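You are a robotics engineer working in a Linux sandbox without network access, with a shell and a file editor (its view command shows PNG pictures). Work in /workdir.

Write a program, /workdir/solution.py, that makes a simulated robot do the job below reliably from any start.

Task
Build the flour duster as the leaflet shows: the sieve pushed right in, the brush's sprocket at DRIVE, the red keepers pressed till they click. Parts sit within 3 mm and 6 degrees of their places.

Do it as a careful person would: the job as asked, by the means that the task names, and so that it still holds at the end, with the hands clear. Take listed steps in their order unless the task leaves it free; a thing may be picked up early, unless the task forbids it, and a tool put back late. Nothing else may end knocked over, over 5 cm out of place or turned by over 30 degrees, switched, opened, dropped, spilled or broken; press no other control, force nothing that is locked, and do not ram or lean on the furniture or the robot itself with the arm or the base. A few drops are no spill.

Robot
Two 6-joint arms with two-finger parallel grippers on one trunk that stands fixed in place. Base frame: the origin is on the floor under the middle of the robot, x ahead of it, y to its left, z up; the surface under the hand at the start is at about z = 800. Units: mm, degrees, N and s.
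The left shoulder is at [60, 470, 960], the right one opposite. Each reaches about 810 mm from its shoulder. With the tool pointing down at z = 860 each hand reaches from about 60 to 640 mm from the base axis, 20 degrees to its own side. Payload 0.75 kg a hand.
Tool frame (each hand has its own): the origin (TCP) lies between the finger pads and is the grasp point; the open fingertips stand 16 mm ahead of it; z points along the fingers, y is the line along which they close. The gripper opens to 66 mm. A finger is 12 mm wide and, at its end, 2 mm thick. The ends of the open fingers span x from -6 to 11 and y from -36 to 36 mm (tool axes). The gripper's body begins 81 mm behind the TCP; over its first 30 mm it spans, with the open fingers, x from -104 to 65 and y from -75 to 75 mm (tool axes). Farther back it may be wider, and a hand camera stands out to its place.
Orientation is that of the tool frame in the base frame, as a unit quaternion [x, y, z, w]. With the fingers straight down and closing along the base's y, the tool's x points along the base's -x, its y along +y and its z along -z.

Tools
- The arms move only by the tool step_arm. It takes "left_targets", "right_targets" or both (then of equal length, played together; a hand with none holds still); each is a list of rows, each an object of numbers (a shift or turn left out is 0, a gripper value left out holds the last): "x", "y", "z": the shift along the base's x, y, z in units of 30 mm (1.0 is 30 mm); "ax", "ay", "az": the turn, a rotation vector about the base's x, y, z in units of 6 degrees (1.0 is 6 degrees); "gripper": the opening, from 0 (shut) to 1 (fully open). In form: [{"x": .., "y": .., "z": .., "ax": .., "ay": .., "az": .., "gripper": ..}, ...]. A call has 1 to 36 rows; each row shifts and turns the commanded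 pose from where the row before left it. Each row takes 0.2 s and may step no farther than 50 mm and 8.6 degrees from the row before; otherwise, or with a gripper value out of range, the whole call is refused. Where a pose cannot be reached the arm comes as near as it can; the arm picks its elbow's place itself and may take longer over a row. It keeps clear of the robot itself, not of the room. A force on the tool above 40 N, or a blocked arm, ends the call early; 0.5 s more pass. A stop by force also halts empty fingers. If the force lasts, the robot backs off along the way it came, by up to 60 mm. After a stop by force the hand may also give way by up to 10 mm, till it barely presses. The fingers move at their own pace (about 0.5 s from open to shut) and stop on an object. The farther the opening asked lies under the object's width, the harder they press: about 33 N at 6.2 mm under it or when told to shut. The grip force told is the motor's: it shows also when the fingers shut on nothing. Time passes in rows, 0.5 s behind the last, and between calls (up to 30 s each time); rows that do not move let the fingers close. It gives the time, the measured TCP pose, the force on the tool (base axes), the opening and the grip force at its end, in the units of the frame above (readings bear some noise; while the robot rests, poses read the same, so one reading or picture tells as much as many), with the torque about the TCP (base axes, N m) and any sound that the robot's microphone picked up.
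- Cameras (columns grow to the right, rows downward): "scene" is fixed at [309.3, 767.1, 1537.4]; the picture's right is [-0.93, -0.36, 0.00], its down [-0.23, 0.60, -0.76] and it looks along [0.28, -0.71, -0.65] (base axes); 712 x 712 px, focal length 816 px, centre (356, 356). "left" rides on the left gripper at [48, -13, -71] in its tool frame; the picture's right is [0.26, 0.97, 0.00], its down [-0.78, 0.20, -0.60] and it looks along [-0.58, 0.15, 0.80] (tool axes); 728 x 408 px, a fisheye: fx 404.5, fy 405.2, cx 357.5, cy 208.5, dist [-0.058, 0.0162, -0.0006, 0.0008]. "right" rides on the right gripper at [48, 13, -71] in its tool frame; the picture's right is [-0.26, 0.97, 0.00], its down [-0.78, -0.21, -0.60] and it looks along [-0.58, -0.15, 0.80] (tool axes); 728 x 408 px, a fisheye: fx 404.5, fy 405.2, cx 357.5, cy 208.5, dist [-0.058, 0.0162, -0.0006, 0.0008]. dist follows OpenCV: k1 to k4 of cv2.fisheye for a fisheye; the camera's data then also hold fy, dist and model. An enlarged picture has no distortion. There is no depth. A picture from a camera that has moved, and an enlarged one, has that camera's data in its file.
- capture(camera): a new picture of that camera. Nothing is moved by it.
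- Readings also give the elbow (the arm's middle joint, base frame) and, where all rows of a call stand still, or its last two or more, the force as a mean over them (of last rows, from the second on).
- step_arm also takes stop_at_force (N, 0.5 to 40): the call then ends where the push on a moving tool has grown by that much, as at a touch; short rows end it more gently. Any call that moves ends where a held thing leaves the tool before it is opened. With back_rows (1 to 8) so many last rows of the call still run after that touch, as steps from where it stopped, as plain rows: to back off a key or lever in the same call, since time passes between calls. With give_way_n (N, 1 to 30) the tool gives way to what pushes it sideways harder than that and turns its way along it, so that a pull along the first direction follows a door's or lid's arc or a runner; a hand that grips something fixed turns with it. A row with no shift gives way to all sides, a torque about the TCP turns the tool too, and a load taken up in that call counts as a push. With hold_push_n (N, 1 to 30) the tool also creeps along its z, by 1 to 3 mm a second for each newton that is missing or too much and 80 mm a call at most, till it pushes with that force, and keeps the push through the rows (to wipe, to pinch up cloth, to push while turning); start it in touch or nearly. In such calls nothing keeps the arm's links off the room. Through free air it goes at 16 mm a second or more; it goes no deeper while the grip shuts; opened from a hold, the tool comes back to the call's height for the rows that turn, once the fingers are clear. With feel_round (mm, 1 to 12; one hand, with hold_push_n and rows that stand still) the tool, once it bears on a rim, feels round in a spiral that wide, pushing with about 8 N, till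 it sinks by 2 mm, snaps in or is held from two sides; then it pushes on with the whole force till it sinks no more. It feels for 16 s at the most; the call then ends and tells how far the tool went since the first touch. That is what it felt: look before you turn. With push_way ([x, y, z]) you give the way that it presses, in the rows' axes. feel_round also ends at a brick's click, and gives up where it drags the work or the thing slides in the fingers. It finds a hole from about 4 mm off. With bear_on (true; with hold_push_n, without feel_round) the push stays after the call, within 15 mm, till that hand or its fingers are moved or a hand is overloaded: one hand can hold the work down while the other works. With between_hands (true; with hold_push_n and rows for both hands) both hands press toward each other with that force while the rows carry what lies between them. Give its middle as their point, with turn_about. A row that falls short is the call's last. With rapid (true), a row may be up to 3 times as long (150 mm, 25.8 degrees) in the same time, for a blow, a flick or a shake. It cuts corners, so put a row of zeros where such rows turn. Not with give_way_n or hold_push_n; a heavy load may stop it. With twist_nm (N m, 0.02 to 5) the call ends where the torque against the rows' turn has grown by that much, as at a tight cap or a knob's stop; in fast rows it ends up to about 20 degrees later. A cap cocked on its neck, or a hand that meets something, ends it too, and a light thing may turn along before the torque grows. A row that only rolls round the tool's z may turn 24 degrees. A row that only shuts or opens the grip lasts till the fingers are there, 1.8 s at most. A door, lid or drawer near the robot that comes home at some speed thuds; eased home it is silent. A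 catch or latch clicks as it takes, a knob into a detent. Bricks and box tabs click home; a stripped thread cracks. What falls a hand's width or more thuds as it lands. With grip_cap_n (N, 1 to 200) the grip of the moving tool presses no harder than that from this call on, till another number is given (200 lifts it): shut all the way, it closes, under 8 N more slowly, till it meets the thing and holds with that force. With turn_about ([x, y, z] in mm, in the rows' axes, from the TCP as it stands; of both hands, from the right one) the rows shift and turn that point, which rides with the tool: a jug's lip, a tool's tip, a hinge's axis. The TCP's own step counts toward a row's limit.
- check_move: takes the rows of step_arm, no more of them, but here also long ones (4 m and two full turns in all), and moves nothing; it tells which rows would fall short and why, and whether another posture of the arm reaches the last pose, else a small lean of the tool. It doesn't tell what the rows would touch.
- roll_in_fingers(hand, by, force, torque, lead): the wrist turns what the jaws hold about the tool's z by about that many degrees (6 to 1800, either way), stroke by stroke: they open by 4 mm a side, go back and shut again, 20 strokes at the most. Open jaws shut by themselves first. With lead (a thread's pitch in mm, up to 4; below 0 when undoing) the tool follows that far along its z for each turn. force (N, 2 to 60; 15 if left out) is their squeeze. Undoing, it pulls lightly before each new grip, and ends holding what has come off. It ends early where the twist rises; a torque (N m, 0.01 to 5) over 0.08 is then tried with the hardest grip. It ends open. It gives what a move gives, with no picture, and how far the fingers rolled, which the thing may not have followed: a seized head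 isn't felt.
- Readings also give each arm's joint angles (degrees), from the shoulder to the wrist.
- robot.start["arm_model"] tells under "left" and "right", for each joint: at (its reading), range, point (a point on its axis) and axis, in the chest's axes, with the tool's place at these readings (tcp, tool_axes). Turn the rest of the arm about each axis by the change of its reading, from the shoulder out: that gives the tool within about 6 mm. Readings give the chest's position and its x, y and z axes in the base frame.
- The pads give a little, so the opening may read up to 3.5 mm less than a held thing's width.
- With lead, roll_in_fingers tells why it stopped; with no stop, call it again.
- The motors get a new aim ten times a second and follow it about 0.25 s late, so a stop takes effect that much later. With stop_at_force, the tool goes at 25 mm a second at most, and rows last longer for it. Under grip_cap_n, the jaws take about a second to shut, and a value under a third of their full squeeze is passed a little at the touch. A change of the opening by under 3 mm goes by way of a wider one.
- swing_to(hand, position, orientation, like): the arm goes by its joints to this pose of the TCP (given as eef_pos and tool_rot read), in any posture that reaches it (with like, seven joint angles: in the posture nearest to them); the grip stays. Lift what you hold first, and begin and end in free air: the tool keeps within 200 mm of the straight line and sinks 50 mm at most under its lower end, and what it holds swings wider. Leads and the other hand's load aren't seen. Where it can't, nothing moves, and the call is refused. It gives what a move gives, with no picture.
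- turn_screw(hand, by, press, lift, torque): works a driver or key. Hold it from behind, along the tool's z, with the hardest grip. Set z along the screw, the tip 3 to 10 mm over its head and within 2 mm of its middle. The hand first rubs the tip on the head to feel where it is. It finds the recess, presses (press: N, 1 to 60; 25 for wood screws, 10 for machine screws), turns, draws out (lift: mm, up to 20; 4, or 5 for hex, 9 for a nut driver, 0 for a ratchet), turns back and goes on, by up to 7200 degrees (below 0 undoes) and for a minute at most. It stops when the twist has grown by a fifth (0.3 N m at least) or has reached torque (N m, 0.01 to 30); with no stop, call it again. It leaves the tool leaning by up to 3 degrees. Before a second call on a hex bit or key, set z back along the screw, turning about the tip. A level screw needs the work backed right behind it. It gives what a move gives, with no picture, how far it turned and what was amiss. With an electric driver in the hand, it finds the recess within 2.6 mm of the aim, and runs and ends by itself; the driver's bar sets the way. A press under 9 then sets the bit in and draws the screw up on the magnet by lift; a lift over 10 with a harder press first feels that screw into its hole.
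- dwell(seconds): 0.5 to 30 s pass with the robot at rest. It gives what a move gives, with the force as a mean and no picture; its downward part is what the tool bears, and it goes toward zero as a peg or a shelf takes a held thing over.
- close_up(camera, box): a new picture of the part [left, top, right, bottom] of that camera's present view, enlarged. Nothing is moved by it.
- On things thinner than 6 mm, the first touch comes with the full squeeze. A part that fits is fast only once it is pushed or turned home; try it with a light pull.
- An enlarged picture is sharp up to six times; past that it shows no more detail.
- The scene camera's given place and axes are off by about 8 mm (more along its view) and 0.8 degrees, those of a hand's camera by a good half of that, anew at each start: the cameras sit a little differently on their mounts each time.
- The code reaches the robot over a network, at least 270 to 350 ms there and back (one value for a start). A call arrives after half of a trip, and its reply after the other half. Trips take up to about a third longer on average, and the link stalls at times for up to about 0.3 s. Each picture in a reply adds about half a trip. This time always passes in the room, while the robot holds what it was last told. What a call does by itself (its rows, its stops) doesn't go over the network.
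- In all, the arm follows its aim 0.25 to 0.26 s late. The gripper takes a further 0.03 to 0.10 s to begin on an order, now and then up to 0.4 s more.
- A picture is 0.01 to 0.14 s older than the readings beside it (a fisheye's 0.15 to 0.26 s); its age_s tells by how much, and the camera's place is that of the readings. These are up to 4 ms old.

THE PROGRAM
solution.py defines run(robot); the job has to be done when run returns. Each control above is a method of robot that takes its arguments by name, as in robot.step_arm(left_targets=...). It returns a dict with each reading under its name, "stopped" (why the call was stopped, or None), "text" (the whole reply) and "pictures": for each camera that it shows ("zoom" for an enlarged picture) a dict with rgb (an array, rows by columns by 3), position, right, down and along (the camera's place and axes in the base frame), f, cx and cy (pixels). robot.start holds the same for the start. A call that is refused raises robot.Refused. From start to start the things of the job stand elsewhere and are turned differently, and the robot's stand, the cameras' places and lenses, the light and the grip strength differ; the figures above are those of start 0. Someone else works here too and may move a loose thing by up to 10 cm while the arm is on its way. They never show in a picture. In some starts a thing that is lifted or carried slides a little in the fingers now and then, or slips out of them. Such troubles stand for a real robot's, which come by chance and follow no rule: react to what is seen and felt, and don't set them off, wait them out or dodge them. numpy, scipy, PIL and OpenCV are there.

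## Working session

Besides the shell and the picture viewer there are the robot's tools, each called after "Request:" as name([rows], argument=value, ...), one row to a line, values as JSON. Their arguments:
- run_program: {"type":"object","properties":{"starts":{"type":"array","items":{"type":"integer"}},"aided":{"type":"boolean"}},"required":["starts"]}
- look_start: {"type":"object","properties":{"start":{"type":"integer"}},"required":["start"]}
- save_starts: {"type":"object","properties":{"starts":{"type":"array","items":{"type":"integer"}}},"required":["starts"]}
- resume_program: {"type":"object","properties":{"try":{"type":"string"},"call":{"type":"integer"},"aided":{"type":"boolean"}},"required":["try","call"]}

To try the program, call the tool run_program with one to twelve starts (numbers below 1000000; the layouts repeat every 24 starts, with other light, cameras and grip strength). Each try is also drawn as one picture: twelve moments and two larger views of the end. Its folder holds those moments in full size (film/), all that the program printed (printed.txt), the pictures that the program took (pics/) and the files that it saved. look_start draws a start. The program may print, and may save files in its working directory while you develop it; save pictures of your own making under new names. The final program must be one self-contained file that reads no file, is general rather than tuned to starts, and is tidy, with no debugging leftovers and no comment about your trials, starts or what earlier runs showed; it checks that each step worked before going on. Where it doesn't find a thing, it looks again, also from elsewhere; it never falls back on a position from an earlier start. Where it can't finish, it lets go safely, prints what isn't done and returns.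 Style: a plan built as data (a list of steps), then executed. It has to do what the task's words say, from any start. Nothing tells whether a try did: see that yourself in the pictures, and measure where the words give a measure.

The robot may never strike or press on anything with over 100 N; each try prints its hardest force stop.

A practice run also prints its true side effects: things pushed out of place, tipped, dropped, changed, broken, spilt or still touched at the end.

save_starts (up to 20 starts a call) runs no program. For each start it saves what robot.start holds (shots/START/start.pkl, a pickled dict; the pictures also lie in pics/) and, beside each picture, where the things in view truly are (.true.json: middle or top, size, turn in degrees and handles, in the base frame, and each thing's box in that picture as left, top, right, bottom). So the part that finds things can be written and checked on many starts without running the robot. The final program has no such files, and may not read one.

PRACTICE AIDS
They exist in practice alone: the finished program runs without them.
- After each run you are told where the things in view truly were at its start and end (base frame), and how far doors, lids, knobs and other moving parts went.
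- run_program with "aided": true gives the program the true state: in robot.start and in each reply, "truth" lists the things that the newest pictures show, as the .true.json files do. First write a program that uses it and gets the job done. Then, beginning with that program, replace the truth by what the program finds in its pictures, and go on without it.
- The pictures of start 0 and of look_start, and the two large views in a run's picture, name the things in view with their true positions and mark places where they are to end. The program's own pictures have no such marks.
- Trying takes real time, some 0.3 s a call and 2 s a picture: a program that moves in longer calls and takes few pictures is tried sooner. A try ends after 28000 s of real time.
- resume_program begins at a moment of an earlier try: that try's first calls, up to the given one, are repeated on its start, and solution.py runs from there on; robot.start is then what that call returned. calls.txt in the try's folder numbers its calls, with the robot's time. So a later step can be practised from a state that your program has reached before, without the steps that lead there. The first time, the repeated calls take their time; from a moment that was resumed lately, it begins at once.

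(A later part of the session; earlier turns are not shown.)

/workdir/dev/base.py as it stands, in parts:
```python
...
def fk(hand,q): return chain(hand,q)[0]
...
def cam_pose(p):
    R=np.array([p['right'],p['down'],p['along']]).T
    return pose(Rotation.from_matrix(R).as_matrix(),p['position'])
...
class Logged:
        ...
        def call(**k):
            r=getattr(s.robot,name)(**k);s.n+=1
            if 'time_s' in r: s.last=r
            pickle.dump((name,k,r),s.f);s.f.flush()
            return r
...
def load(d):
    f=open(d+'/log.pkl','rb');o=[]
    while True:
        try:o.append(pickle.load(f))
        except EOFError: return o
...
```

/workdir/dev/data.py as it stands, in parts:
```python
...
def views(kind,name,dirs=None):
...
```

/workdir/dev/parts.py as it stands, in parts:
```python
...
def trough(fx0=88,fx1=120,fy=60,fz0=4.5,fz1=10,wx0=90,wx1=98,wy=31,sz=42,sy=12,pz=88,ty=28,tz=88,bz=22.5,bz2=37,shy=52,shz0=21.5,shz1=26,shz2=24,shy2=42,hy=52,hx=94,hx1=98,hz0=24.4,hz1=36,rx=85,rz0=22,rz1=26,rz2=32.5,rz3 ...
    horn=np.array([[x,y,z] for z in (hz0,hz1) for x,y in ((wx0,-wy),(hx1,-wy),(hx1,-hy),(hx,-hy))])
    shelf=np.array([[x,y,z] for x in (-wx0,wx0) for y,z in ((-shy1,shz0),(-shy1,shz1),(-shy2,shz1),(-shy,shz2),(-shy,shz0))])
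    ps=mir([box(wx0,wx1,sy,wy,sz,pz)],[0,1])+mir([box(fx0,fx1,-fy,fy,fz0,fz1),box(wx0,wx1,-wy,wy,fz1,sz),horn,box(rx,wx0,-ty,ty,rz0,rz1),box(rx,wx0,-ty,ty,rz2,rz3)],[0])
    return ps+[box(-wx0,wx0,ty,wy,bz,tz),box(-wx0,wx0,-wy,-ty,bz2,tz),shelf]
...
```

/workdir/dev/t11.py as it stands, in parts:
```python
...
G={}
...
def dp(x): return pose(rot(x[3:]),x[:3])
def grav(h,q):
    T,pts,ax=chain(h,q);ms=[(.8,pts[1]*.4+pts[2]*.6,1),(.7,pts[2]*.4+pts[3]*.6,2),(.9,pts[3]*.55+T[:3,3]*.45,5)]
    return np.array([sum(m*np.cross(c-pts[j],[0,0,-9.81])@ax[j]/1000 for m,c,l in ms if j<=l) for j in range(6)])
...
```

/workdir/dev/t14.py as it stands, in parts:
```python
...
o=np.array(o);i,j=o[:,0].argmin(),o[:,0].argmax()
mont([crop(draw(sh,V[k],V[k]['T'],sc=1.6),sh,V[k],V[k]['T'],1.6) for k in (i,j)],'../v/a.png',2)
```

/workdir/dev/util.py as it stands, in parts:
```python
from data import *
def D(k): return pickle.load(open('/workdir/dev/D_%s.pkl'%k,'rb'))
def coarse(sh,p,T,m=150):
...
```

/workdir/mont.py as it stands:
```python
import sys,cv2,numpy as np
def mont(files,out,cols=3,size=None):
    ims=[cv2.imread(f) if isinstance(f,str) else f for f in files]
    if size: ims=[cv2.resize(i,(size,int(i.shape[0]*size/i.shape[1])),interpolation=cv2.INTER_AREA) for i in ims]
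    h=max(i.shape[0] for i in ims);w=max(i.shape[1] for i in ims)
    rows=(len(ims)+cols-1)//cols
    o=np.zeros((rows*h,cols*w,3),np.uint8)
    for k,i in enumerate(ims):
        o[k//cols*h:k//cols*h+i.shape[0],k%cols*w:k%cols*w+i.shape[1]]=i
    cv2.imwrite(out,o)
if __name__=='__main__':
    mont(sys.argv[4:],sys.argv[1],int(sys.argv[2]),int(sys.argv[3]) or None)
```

View /workdir/v/a.png

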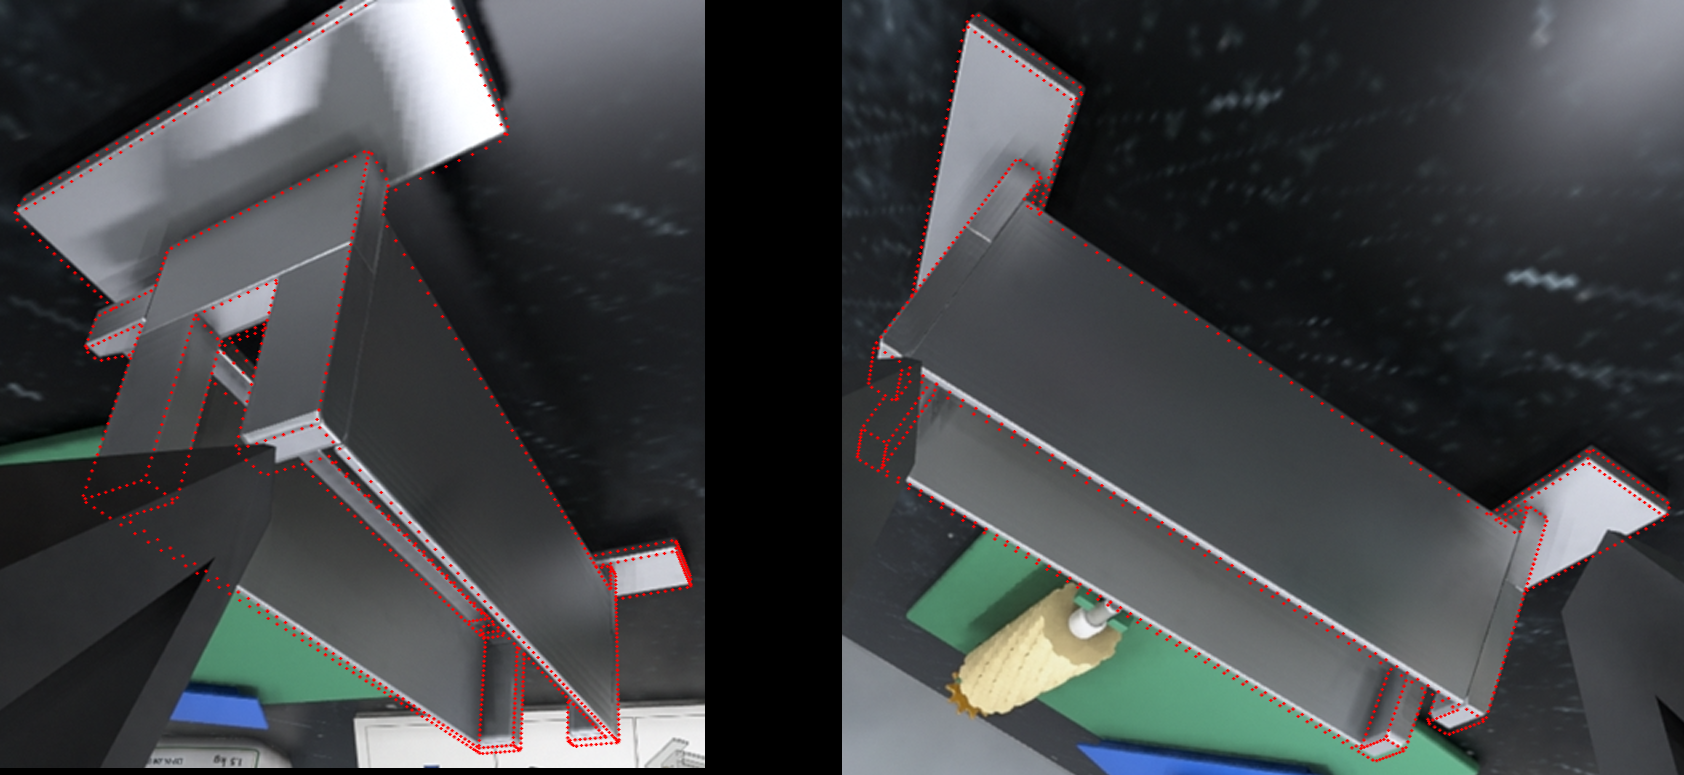

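```bash
mkdir -p /workdir/src; cd /workdir/src; cat > a_geometry.py <<'E'
import itertools

import cv2
import numpy as np
from scipy.optimize import least_squares
from scipy.spatial import ConvexHull
from scipy.spatial.transform import Rotation

# ---------------------------------------------------------------- geometry

X, Y, Z = np.eye(3)
TABLE = 800.0


def rot(vector):
    return cv2.Rodrigues(np.radians(np.asarray(vector, float)))[0]


def rotvec(matrix):
    return Rotation.from_matrix(matrix[:3, :3]).as_rotvec(degrees=True)


def pose(rotation=None, place=(0, 0, 0)):
    T = np.eye(4)
    if rotation is not None:
        T[:3, :3] = rotation
    T[:3, 3] = place
    return T


def shift(x=0.0, y=0.0, z=0.0):
    return pose(None, (x, y, z))


def turn(axis, angle):
    return pose(rot(axis * angle))


def flat(x, y, z, yaw):
    return pose(rot(Z * yaw), (x, y, z))


def inverse(T):
    return pose(T[:3, :3].T, -T[:3, :3].T @ T[:3, 3])


def apply(T, points):
    return np.asarray(points, float) @ T[:3, :3].T + T[:3, 3]


def nudge(T, step):
    """T moved by a shift and a rotation vector given in its own axes."""
    return T @ pose(rot(step[3:]), step[:3])


def gap(A, B):
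    """Distance (mm) and angle (degrees) between two poses."""
    return norm(A[:3, 3] - B[:3, 3]), norm(rotvec(A[:3, :3].T @ B[:3, :3]))


def blend(A, B, t):
    return pose(A[:3, :3] @ rot(t * rotvec(A[:3, :3].T @ B[:3, :3])), (1 - t) * A[:3, 3] + t * B[:3, 3])


def norm(vector):
    return float(np.linalg.norm(vector))


def unit(vectors):
    vectors = np.asarray(vectors, float)
    return vectors / (np.linalg.norm(vectors, axis=-1, keepdims=True) + 1e-12)


def angle_between(a, b):
    return float(np.degrees(np.arccos(np.clip(unit(a) @ unit(b), -1, 1))))


def heading(vector):
    return float(np.degrees(np.arctan2(vector[1], vector[0])))


def wrap(angle):
    return (angle + 180) % 360 - 180


# ---------------------------------------------------------------- solids


def box(x0, x1, y0, y1, z0, z1):
    return np.array(list(itertools.product((x0, x1), (y0, y1), (z0, z1))), float)


def prism(axis, start, end, outline):
    """A convex outline in the other two axes, drawn out along one axis."""
    return np.array([np.insert(np.array(p, float), axis, at) for at in (start, end) for p in outline])


def rod(x0, x1, radius, sides=20):
    angles = np.arange(sides) * 2 * np.pi / sides
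    return prism(0, x0, x1, radius * np.stack([np.cos(angles), np.sin(angles)], 1))


def mirrored(pieces, *axes):
    for axis in axes:
        pieces = pieces + [p * (1 - 2 * axis) for p in pieces]
    return pieces


class Solid:
    """A union of convex pieces, with points sampled along its edges."""

    def __init__(self, pieces, colours=None, step=2.0):
        self.pieces = pieces
        self.colours = colours if isinstance(colours, list) else [colours] * len(pieces)
        self.corners = np.vstack(pieces)
        self.middle = (self.corners.min(0) + self.corners.max(0)) / 2
        self.radius = np.linalg.norm(self.corners - self.middle, axis=1).max()
        faces, samples, first = [], [], 0
        for index, piece in enumerate(pieces):
            planes = ConvexHull(piece).equations
            planes = planes[np.unique(planes.round(4) + 0.0, axis=0, return_index=True)[1]]
            faces.append(planes)
            on = np.abs(piece @ planes[:, :3].T + planes[:, 3]) < 1e-4
            for i, j in itertools.combinations(range(len(piece)), 2):
                shared = np.flatnonzero(on[i] & on[j])
                if len(shared) > 1:
                    count = norm(piece[i] - piece[j]) / step
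                    count = int(min(count, 8 + count / 2) + (0.618 * (i + j)) % 1)
                    samples += [(first + i, first + j, index, (k + 0.5) / count, *planes[shared[:2], :3].ravel())
                                for k in range(count)]
            first += len(piece)
        most = max(map(len, faces))
        self.planes = np.array([np.vstack([f] + [f[:1]] * (most - len(f))) for f in faces])
        samples = np.array(samples)
        a, b = self.corners[samples[:, 0].astype(int)], self.corners[samples[:, 1].astype(int)]
        points, along = a + (b - a) * samples[:, 3:4], unit(b - a)
        side = unit(np.cross(along, (0.31, 0.53, 0.79)))
        filled = np.mean([self.depth(points + 0.1 * (side * np.cos(w) + np.cross(along, side) * np.sin(w))) > -1e-6
                          for w in np.arange(36) * np.pi / 18], 0)
        self.sharp = (samples[:, 4:7] * samples[:, 7:10]).sum(1) < 0.9
        real = np.where(self.sharp, np.abs(filled - 0.5) > 0.04, True) & (filled < 0.9)
        self.samples, self.points, self.along, self.sharp = samples[real], points[real], along[real], self.sharp[real]
        self.normals = self.samples[:, 4:].reshape(-1, 2, 3)
        self.owner = self.samples[:, 2].astype(int)

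    def depth(self, points):
        """How deep points lie in the solid; below zero outside."""
        return -(np.tensordot(points, self.planes[..., :3], (1, 2)) + self.planes[..., 3]).max(2).min(1)

    def hides(self, points, eye, grown=-0.05):
        start = np.tensordot(points, self.planes[..., :3], (1, 2)) + self.planes[..., 3] - grown
        rate = self.planes[..., :3] @ eye + self.planes[..., 3] - grown - start
        at = -start / np.where(np.abs(rate) < 1e-9, 1e-9, rate)
        enter, leave = np.where(rate < 0, at, 0).max(2), np.where(rate >= 0, at, 1).min(2)
        return (np.maximum(enter, 0) < np.minimum(leave, 1)).any(1)

    def edges_seen(self, eye):
        facing = np.einsum('nfj,nj->nf', self.normals, eye - self.points) > 0
        seen = np.flatnonzero(np.where(self.sharp, facing.any(1), facing[:, 0] != facing[:, 1]))
        return seen[~self.hides(self.points[seen], eye)]
E
cat > c_vision.py <<'E'
from a_geometry import *
# ---------------------------------------------------------------- pictures and model fitting


def ramp(value, low, high):
    return np.clip((value - low) / (high - low), 0, 1)


class Picture:
    """A picture with its lens, its camera's pose and what stands in front of it."""

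    def __init__(self, data, camera):
        self.rgb, self.camera = np.asarray(data['rgb']), camera
        self.focal = np.array([data['f'], data.get('fy', data['f'])], float)
        self.centre = np.array([data['cx'], data['cy']], float)
        self.fisheye = data['dist'] if data.get('model') == 'fisheye' else None
        self.size = np.array(self.rgb.shape[1::-1])
        self.tone = cv2.GaussianBlur(np.sqrt(self.rgb.astype(np.float32) + 10) * 16, (0, 0), 0.8)
        self.covered = np.zeros(self.rgb.shape[:2], np.uint8)
        self.masks = {}

    def bent(self, angle):
        return angle * np.polyval([*self.fisheye[::-1], 1], angle * angle)

    def pixels(self, points):
        """Where points given in the camera's axes appear."""
        if self.fisheye is None:
            scale = 1 / np.maximum(points[..., 2:], 1e-3)
        else:
            aside = np.linalg.norm(points[..., :2], axis=-1, keepdims=True) + 1e-9
            scale = self.bent(np.arctan2(aside, points[..., 2:])) / aside
        return self.centre + self.focal * points[..., :2] * scale

    def project(self, points):
        return self.pixels(apply(inverse(self.camera), points))

    def rays(self, pixels):
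        """The directions of pixels in the base frame."""
        flat_on = (np.asarray(pixels, float) - self.centre) / self.focal
        if self.fisheye is not None:
            aside = np.linalg.norm(flat_on, axis=-1, keepdims=True) + 1e-9
            angles = np.linspace(0, 1.5, 150)
            flat_on = flat_on / aside * np.tan(np.interp(aside, self.bent(angles), angles))
        return unit(np.concatenate([flat_on, np.ones_like(flat_on[..., :1])], -1)) @ self.camera[:3, :3].T

    def on_plane(self, pixels, height):
        rays, eye = self.rays(pixels), self.camera[:3, 3]
        return eye + rays * (height - eye[2]) / np.minimum(rays[..., 2:], -1e-3)

    def shows(self, pixels, border=3):
        inside = ((pixels > border) & (pixels < self.size - border)).all(-1)
        at = np.clip(pixels, 0, self.size - 1).astype(int)
        return inside & (self.covered[at[..., 1], at[..., 0]] == 0)

    def paint(self, canvas, pieces, T, value=1, scale=1.0):
        seen = inverse(self.camera) @ T
        for piece in pieces:
            points = apply(seen, piece)
            if points[:, 2].min() > 1:
                outline = np.clip((self.pixels(points) * scale - 0.5) * 8, -1e5, 1e5).astype(np.int32)
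                cv2.fillConvexPoly(canvas, cv2.convexHull(outline), value, shift=3)
        return canvas

    def cover(self, pieces, T, border=4):
        """Marks the part of the picture that these pieces hide."""
        area = self.paint(np.zeros_like(self.covered), pieces, T)
        self.covered |= cv2.dilate(area, np.ones((2 * border + 1,) * 2, np.uint8))

    def mask(self, colour):
        """How much each pixel looks like the colour, from 0 to 1."""
        if colour not in self.masks:
            r, g, b = cv2.split(cv2.GaussianBlur(self.rgb.astype(np.float32), (0, 0), 0.8) + 12)
            low, high = np.minimum(np.minimum(r, g), b), np.maximum(np.maximum(r, g), b)
            self.masks[colour] = {
                'red': lambda: ramp(r / np.maximum(g, b), 1.3, 1.7),
                'blue': lambda: ramp(b / r, 1.35, 1.7) * ramp(b / g, 1.15, 1.35) * ramp(b, 45, 70),
                'tan': lambda: ramp(r / b, 1.15, 1.3) * ramp(r / g, 0.88, 0.96) * ramp(g / b, 1.05, 1.15) * ramp(r, 60, 90),
                'white': lambda: ramp(low / high, 0.62, 0.78) * ramp(low, 75, 125),
            }[colour]().astype(np.float32)
        return self.masks[colour]


def sample(image, pixels):
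    at = (pixels - 0.5).astype(np.float32)
    return cv2.remap(image, at[..., 0], at[..., 1], cv2.INTER_LINEAR, borderMode=cv2.BORDER_REPLICATE)


def outline(solid, picture, T, hiders=(), most=700):
    """The solid's edge points that the picture shows: their numbers, pixels and normals."""
    eye, seen = picture.camera[:3, 3], inverse(picture.camera) @ T
    index = solid.edges_seen(apply(inverse(T), eye))
    points = apply(seen, solid.points[index])
    index = index[(points[:, 2] > 10) & picture.shows(picture.pixels(points))]
    index = index[np.linspace(0, len(index) - 1, min(most, len(index))).astype(int)]
    for other, place in hiders:
        index = index[~other.hides(apply(inverse(place) @ T, solid.points[index]), apply(inverse(place), eye), 0.3)]
    pixels = picture.pixels(apply(seen, solid.points[index]))
    along = unit(picture.pixels(apply(seen, solid.points[index] + 0.1 * solid.along[index])) - pixels)
    return index, pixels, along[:, ::-1] * (-1, 1)


def edges_near(solid, picture, index, pixels, normals, reach, keep=5):
    """For each edge point, the offsets and strengths of the picture's edges along its normal."""
    steps = np.arange(-int(reach) - 2, int(reach) + 3)
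    line = pixels[:, None] + normals[:, None] * steps[:, None]
    along = normals[:, None, ::-1] * (-1, 1)
    tones = np.array([sample(picture.tone, line + aside * along) for aside in (-3, -1, 1, 3)])
    slopes = (tones[:, :, 2:] - tones[:, :, :-2]) / 3.5
    mean = slopes.mean(0)
    slope = np.sqrt(np.einsum('nsc,nsc->ns', mean, mean))
    uneven = np.sqrt(np.einsum('ansc,ansc->ns', slopes - mean, slopes - mean) / 4)
    before, here, after = slope[:, :-2], slope[:, 1:-1], slope[:, 2:]
    strength = np.where((here > before) & (here >= after), np.maximum(here - uneven[:, 1:-1] - 0.4, 0), 0)
    strength = strength / (strength + 3) * picture.shows(line[:, 2:-2], 0)
    for colour in set(solid.colours) - {None}:
        rows = np.array([c == colour for c in solid.colours])[solid.owner[index]]
        if rows.any():
            like = sample(picture.mask(colour), line[rows])
            strength[rows] *= 0.1 + 0.9 * np.maximum(like[:, :-4], like[:, 4:])
    offset = steps[2:-2] + 0.5 * (before - after) / np.minimum(before - 2 * here + after, -1e-6)
    best = np.argsort(-strength, 1)[:, :keep]
    return np.take_along_axis(np.clip(offset, -reach - 1, reach + 1), best, 1), np.take_along_axis(strength, best, 1)


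def fit(solid, picture, T, doubt, hiders=(), tries=24, most=600):
    """Lays the solid's edges on the picture's, starting from T, which is right within
    doubt (three shifts and three turns in its own axes). Gives the pose and a score."""
    doubt = np.repeat(doubt, 3) if len(doubt) == 2 else np.asarray(doubt, float)
    to_middle = pose(None, solid.middle)
    chance, moved, score = np.random.default_rng(0), np.zeros(6), 0.0
    for share in (1, 0.4, 0.15, 0, 0):
        index, pixels, normals = outline(solid, picture, T, hiders, most if share < 1 else most // 2)
        if len(index) < 15:
            return T, 0.0
        seen, points = inverse(picture.camera) @ T @ to_middle, solid.points[index] - solid.middle
        J = np.stack([((picture.pixels(apply(nudge(seen, e * 0.01), points)) - pixels) * normals).sum(1) * 100
                      for e in np.eye(6)], 1)
        fine = max(0.7, 0.22 * picture.focal[0] / norm(seen[:3, 3]))
        spread = share * np.sqrt(np.mean((J * doubt) ** 2) * 6)
        offset, strength = edges_near(solid, picture, index, pixels, normals, min(2 * spread + 4 * fine, 70))
        steps = chance.normal(size=(tries if share else 1, 6)) * doubt * share * 0.7
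        steps[0] = 0
        weight = 40 / len(index)
        for width in np.geomspace(max(spread / 3, 1.5 * fine), max(spread / 12, fine), 9 if share else 4):
            miss = offset - (steps @ J.T)[..., None]
            match = strength * np.exp(-0.5 * np.minimum((miss / width) ** 2, 60), dtype=np.float32)
            belief = match / (match.sum(2, keepdims=True) + 0.15) * (weight / width ** 2)
            normal = (J.T * belief.sum(2)[:, None]) @ J + np.diag(doubt ** -2.0)
            pull = (belief * offset).sum(2) @ J - moved / doubt ** 2
            steps = np.linalg.solve(normal, pull[..., None])[..., 0]
        scores = match.max(2).mean(1)
        best = np.argmax(scores - 0.004 * (((steps + moved) / doubt) ** 2).sum(1))
        T, moved, score = nudge(T @ to_middle, steps[best]) @ inverse(to_middle), moved + steps[best], scores[best]
    return T, float(score)
E
cd ../dev; cat > nu.py <<'E'
import os
os.environ['OMP_NUM_THREADS']=os.environ['OPENBLAS_NUM_THREADS']='1'
import sys,pickle,time,glob
sys.path[:0]=['/workdir/src','/workdir']
from c_vision import *
from mont import mont
import base
np.set_printoptions(precision=2, suppress=True, linewidth=170)
def D(k): return pickle.load(open('/workdir/dev/D_%s.pkl'%k,'rb'))
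def P(p):
    q=Picture(p,base.cam_pose(p));q.d=p;return q
def W0(t): return flat(*t['centre'][:2],t['centre'][2]-t['size'][2]/2,t['yaw'])
def draw(s,p,T,sc=1,im=None,col=(0,0,255),hiders=(),cut=True,m=15):
    if im is None: im=cv2.resize(p.rgb[:,:,::-1],None,fx=sc,fy=sc,interpolation=cv2.INTER_CUBIC).copy()
    k,u,n=outline(s,p,T,hiders,3000)
    for a in u: cv2.circle(im,tuple(np.round((a*sc-.5)*8).astype(int)),8,col,-1,cv2.LINE_AA,3)
    if cut and len(u):
        a=np.maximum(u.min(0)*sc-m,0).astype(int);b=(u.max(0)*sc+m).astype(int);im=im[a[1]:b[1],a[0]:b[0]]
    return im
def sq(im,n=400):
    s=n/max(im.shape[:2]);return cv2.resize(im,None,fx=s,fy=s,interpolation=cv2.INTER_AREA if s<1 else cv2.INTER_CUBIC)
def fit_shape(build,par,free,views,widths=(3,2,1.5,1,1),step=2.,colours=None,prior=2):
    for wd in widths:
        s=Solid(build(**par),colours,step);I,Jx,t=s.samples[:,0].astype(int),s.samples[:,1].astype(int),s.samples[:,3:4]
        def pts(pieces): V=np.vstack(pieces);return V[I]*(1-t)+V[Jx]*t
        dP=[(pts(build(**{**par,f:par[f]+.01}))-s.points) for f in free];N=len(free)+6*len(views);data=[]
        for v,(p,T) in enumerate(views):
            k,u,n=outline(s,p,T,(),900);fine=max(.7,.22*p.focal[0]/norm(T[:3,3]-p.camera[:3,3]))*wd
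            off,st=edges_near(s,p,k,u,n,4*fine);J=np.zeros((len(k),N),np.float32)
            for i,e in enumerate(np.eye(6)): J[:,len(free)+6*v+i]=((p.project(apply(nudge(T,e*.01),s.points[k]))-u)*n).sum(1)*100
            for i,d in enumerate(dP): J[:,i]=((p.project(apply(T,s.points[k]+d[k]))-u)*n).sum(1)*100
            data.append((J/fine,off/fine,st))
        J,off,st=[np.vstack(a) for a in zip(*data)];x=np.zeros(N)
        for it in range(6):
            m=st*np.exp(-.5*(off-(J@x)[:,None])**2);b=m/(m.sum(1,keepdims=True)+.15)*.1
            x=np.linalg.solve((J.T*b.sum(1))@J+np.eye(N)/prior**2,J.T@(b*off).sum(1))
        for i,f in enumerate(free): par[f]=round(float(par[f]+x[i]),2)
        for v in range(len(views)): views[v][1]=nudge(views[v][1],x[len(free)+6*v:][:6])
    print('score',m.max(1).mean());return par
def defaults(f):
    import inspect
    return {k:v.default for k,v in inspect.signature(f).parameters.items()}
E
cat > t15.py <<'E'
from nu import *
import parts
V=D('cal')
s=Solid(parts.trough(shz1=27,rz1=27,rz2=33,shz0=23,rz0=23));o=[];t0=time.time()
for i,d in enumerate(V):
    p=P(d);T0=p.camera@d['T']@shift(0,0,-2)
    T,q=fit(s,p,T0,(2,1.5))
    if i%4==0:
        T2,q2=fit(s,p,nudge(T0,np.random.randn(6)*[4,4,4,2,2,2]),(4,2));print('%.2f %.2f %.1f %.2f'%(q,q2,*gap(T,T2)),end=' | ')
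    o.append(dict(dir=d['dir'],hand=d['hand'],T=inverse(p.camera)@T,q=q,C=p.camera,read=d['read'],t=d['t']));d['T2']=T
print(time.time()-t0)
pickle.dump(o,open('calposes.pkl','wb'))
E
python3 t15.py; OMP_NUM_THREADS=1 python3 t11.py
```

```text
0.50 0.32 8.6 0.69 | 0.45 0.45 0.2 0.23 | 0.61 0.61 0.0 0.03 | 0.46 0.46 0.0 0.04 | 0.50 0.50 0.1 0.10 | 0.52 0.52 0.1 0.06 | 0.56 0.16 6.5 3.30 | 0.51 0.50 0.1 0.02 | 0.54 0.54 0.1 0.02 | 0.49 0.49 0.1 0.09 | 0.46 0.47 0.1 0.04 | 0.55 0.54 0.4 0.31 | 0.54 0.54 0.0 0.11 | 0.56 0.54 0.5 0.29 | 0.49 0.33 5.0 1.07 | 0.53 0.43 1.2 1.91 | 0.56 0.55 0.0 0.03 | 0.51 0.51 0.0 0.02 | 0.51 0.51 0.1 0.02 | 0.50 0.50 0.0 0.04 | 0.53 0.53 0.0 0.04 | 0.46 0.46 0.0 0.02 | 0.49 0.49 0.0 0.01 | 0.47 0.48 0.0 0.04 | 0.40 0.32 2.2 1.19 | 0.47 0.46 0.1 0.04 | 0.48 0.48 0.0 0.01 | 0.48 0.48 0.1 0.06 | 0.50 0.50 0.0 0.02 | 0.66 0.66 0.0 0.01 | 0.62 0.62 0.1 0.03 | 0.56 0.56 0.0 0.01 | 0.53 0.53 0.0 0.00 | 0.47 0.47 0.0 0.02 | 0.53 0.53 0.1 0.03 | 0.46 0.27 6.3 2.26 | 0.48 0.47 0.1 0.02 | 0.51 0.52 0.1 0.05 | 0.52 0.51 0.1 0.02 | 0.50 0.49 0.1 0.03 | 0.49 0.10 7.8 6.23 | 0.48 0.48 0.1 0.01 | 44.49770736694336
013_start10 left
 raw mean [-0.7  -0.12  3.23 -1.66  1.81  3.92] sd [0.83 0.71 1.23 0.44 0.59 0.2 ]
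  0 off [-0.61 -0.29  0.04  1.76 -0.08  3.55] cam [-0.57  0.18 -0.43 -0.03 -0.04 -0.13] k [0. 0. 0. 0. 0. 0.] 
     rms [0.14 0.17 0.27 0.07 0.07 0.04] hyst [0.11 0.37 0.26 0.06 0.05 0.03]
  1 off [-0.63 -0.52  0.55  1.79 -0.11  3.57] cam [-0.67  0.08 -0.2  -0.02 -0.02 -0.11] k [ 0.    0.02 -0.1   0.1   0.08  0.  ] 
     rms [0.15 0.18 0.14 0.08 0.06 0.04] hyst [0.11 0.37 0.26 0.06 0.05 0.03]
013_start10 right
 raw mean [-4.69 -0.03  8.62  2.16  0.41 -0.98] sd [4.26 1.74 0.84 0.4  0.65 0.49]
  0 off [ 0.08 -0.3   0.12  0.88 -1.7   1.08] cam [-1.8   2.31 -6.81  0.26  0.12  0.15] k [0. 0. 0. 0. 0. 0.] 
     rms [0.88 0.3  0.65 0.06 0.38 0.06] hyst [0.13 0.1  0.21 0.03 0.14 0.01]
  1 off [ 0.17 -1.51  0.37  0.9  -1.65  1.12] cam [-1.82  1.27 -6.22  0.17  0.1   0.16] k [-0.    0.09  0.1   0.6  -0.51  0.  ] 
     rms [0.84 0.34 0.66 0.09 0.39 0.06] hyst [0.13 0.1  0.21 0.02 0.14 0.01]
013_start2 left
 raw mean [-0.37 -1.42 -1.77  0.39 -2.16 -0.8 ] sd [2.49 1.36 1.78 0.34 0.2  0.58]
  0 off [ 0.9  -0.22  0.43 -1.65 -1.49 -0.37] cam [ 3.77 -2.87  0.32 -0.08  0.08  0.03] k [0. 0. 0. 0. 0. 0.] 
     rms [0.13 0.26 0.2  0.05 0.1  0.05] hyst [0.12 0.12 0.08 0.02 0.02 0.04]
  1 off [ 0.9  -0.69  0.75 -1.64 -1.48 -0.36] cam [ 3.72 -3.25  0.86 -0.1   0.08  0.03] k [-0.    0.03 -0.01  0.29 -0.23  0.  ] 
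     rms [0.11 0.24 0.19 0.06 0.06 0.05] hyst [0.12 0.1  0.07 0.02 0.02 0.04]
013_start2 right
 raw mean [ 3.49  2.8  -5.38  0.84  1.22 -1.09] sd [0.67 1.08 1.35 0.19 0.23 0.18]
  0 off [-0.47  0.2  -0.07  1.36 -0.4   0.62] cam [ 0.62 -1.36  4.64  0.4  -0.2  -0.14] k [0. 0. 0. 0. 0. 0.] 
     rms [0.16 0.19 0.32 0.1  0.12 0.03] hyst [0.18 0.11 0.06 0.03 0.04 0.07]
  1 off [-0.48  0.35 -0.31  1.37 -0.42  0.61] cam [ 0.59 -1.03  4.13  0.42 -0.2  -0.15] k [ 0.   -0.01  0.05 -0.24 -0.18  0.  ] 
     rms [0.16 0.18 0.31 0.09 0.12 0.03] hyst [0.18 0.12 0.06 0.04 0.04 0.07]
013_start5 left
 raw mean [ 4.74  5.17 -2.3   0.42  3.63  1.19] sd [2.71 1.53 2.79 0.48 0.16 0.64]
  0 off [-1.42 -0.03 -0.24  2.91  2.21 -0.25] cam [-3.91  1.93  3.44  0.44  0.05  0.11] k [0. 0. 0. 0. 0. 0.] 
     rms [0.16 0.11 0.15 0.07 0.09 0.07] hyst [0.11 0.15 0.15 0.03 0.04 0.02]
  1 off [-1.42  0.   -0.09  2.92  2.14 -0.25] cam [-3.91  1.98  3.39  0.45  0.05  0.11] k [-0.   -0.   -0.04 -0.05  0.2   0.  ] 
     rms [0.14 0.12 0.16 0.07 0.09 0.07] hyst [0.11 0.16 0.15 0.03 0.04 0.02]
013_start5 right
 raw mean [ 5.32 -4.72  4.05  2.68  3.18  0.59] sd [0.9  4.78 5.4  1.37 1.35 1.28]
  0 off [-2.29 -0.18  0.44  4.86  0.99 -2.27] cam [ 0.24  4.81 -0.02  0.27 -0.15 -0.24] k [0. 0. 0. 0. 0. 0.] 
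     rms [0.33 0.46 0.45 0.11 0.13 0.06] hyst [0.16 0.11 0.15 0.03 0.02 0.03]
  1 off [-2.4   0.61 -1.09  4.87  0.94 -2.34] cam [ 0.4   6.07 -1.19  0.38 -0.21 -0.28] k [-0.   -0.03  0.24 -1.04 -0.07  0.  ] 
     rms [0.31 0.35 0.47 0.1  0.13 0.05] hyst [0.21 0.11 0.16 0.03 0.02 0.03]
```

```bash
cd /workdir/dev; cat > t16.py <<'E'
from nu import *
from t11 import G,dp,grav,fk,O,least_squares,ik
import parts
V=D('cal');s=Solid(parts.trough(shz1=27,rz1=27,rz2=33,shz0=23,rz0=23))
for o,d in zip(O,V): o['d']=d
for (dn,h),g in G.items():
    t=g[0]['t'];W=flat(*t['centre'][:2],800,t['yaw'])
    def res(x,pr=1):
        r=[]
        for o in g:
            Xx=fk(h,o['q']+x[:6])@o['E']@dp(x[6:12])@o['T'];Wd=inverse(W@flat(x[12],x[13],0,x[14]))@Xx
            r+=[*Wd[:3,3],*(rotvec(Wd)*3)]
        return np.r_[r,x/np.r_[[3]*6,[4]*3,[.5]*3,.3,.3,.3]*.3] if pr else np.array(r).reshape(-1,6)/[1,1,1,3,3,3]
    x=least_squares(res,np.zeros(15),loss='cauchy',f_scale=.5).x;r=res(x,0);print(dn,h,x)
    for o,e in zip(g,r):
        if norm(e[:3])>.9 or norm(e[3:])>.35:
            p=P(o['d']);p.camera=fk(h,o['q']+x[:6])@o['E']@dp(x[6:12]);Wx=W@flat(x[12],x[13],0,x[14])
            T,q=fit(s,p,Wx,(1,.5));T2,q2=fit(s,p,p.camera@o['T'],(.5,.3))
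            print('  q',o['q'],'g',grav(h,o['q'])[3:5],'err',e,'%.2f -> %.2f'%(q2,q),np.array(gap(T,Wx)))
E
python3 t16.py
```

```text
013_start10 left [-0.6  -0.24 -0.03  1.76 -0.07  3.63 -0.56  0.26 -0.24 -0.02 -0.05 -0.1  -0.   -0.89  0.35]
  q [ 50.25   8.95  90.76   0.91  72.8  -11.32] g [-0.01  0.1 ] err [ 0.2  -1.03  0.45 -0.2   0.12  0.07] 0.48 -> 0.48 [1.11 0.21]
013_start10 right [-0.03  0.05 -0.41  0.87 -1.61  0.93 -2.33  3.16 -5.95  0.35  0.14  0.21  6.52  0.01  0.06]
  q [58.77 33.62 57.25  2.31 74.64 38.81] g [-0.03  0.2 ] err [-3.36  0.04  1.35  0.08 -1.34  0.08] 0.35 -> 0.47 [0.02 0.1 ]
  q [ 48.69  29.47  55.47  11.18  87.62 -29.03] g [-0.15  0.1 ] err [-0.33  0.05  0.25  0.01  0.37  0.08] 0.47 -> 0.47 [0.34 0.3 ]
  q [  36.81   36.31   60.34   30.97   73.32 -117.88] g [-0.39  0.11] err [ 0.04 -0.37  0.97 -0.09  0.3   0.09] 0.47 -> 0.47 [0.93 0.23]
013_start2 left [ 0.91 -0.07  0.22 -1.65 -1.48 -0.49  4.03 -2.42  0.58 -0.04  0.05  0.01 -0.03  2.13 -0.53]
013_start2 right [-0.48  0.18 -0.04  1.37 -0.42  0.62  0.62 -1.46  4.71  0.39 -0.2  -0.16  0.07  0.    0.01]
013_start5 left [-1.49 -0.14 -0.03  2.92  2.22 -0.18 -3.82  1.68  2.62  0.34  0.04  0.1  -0.09  2.    0.56]
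013_start5 right [-2.24 -0.22  0.53  4.9   1.02 -2.3   0.46  4.73 -0.43  0.24 -0.18 -0.26 -4.78  0.   -0.73]
  q [ 43.2   37.45  35.95  -2.47 105.96  31.83] g [0.03 0.01] err [ 0.01 -0.13  0.38  0.11  0.35 -0.  ] 0.48 -> 0.47 [0.21 0.14]
  q [ 56.51  44.84  42.46 -27.39  91.75  99.58] g [0.36 0.02] err [-0.54  0.25  0.37  0.08  0.4  -0.12] 0.56 -> 0.56 [0.63 0.32]
  q [ 60.06  40.17  60.1  -35.28  81.08 103.42] g [ 0.45 -0.04] err [-0.4   0.38  0.44  0.16  0.33 -0.16] 0.49 -> 0.48 [0.66 0.36]
  q [  11.73   43.35   48.98   32.85   90.56 -127.87] g [-0.43 -0.04] err [-0.34 -1.09 -1.32 -0.01  0.13  0.11] 0.47 -> 0.46 [1.69 0.15]
```

```bash
cd /workdir
cd dev; cat > t6.py <<'E'
from nu import *
V=D('hzoom_keeper');W=D('hzoom_bearing')
def c(p,col):
    m=P(p).mask(col)>.5;n,l,st,ce=cv2.connectedComponentsWithStats(m.astype(np.uint8));i=1+np.argmax(st[1:,4]/(1+np.linalg.norm(ce[1:]-364,axis=1)/150)**3) if n>1 else 0
    x,y,w,h=st[i,:4];im=sq(p['rgb'][max(0,y-25):y+h+25,max(0,x-25):x+w+25,::-1].copy(),300);cv2.putText(im,p['dir'][9:]+' t%d'%p['t']['tilt'],(3,15),0,.5,(0,255,255));return im
mont([c(p,'red') for p in V[:18]]+[c(p,'white') for p in W[:12]],'../v/a.png',6)
E
python3 t6.py
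```

```text
(no output)
```

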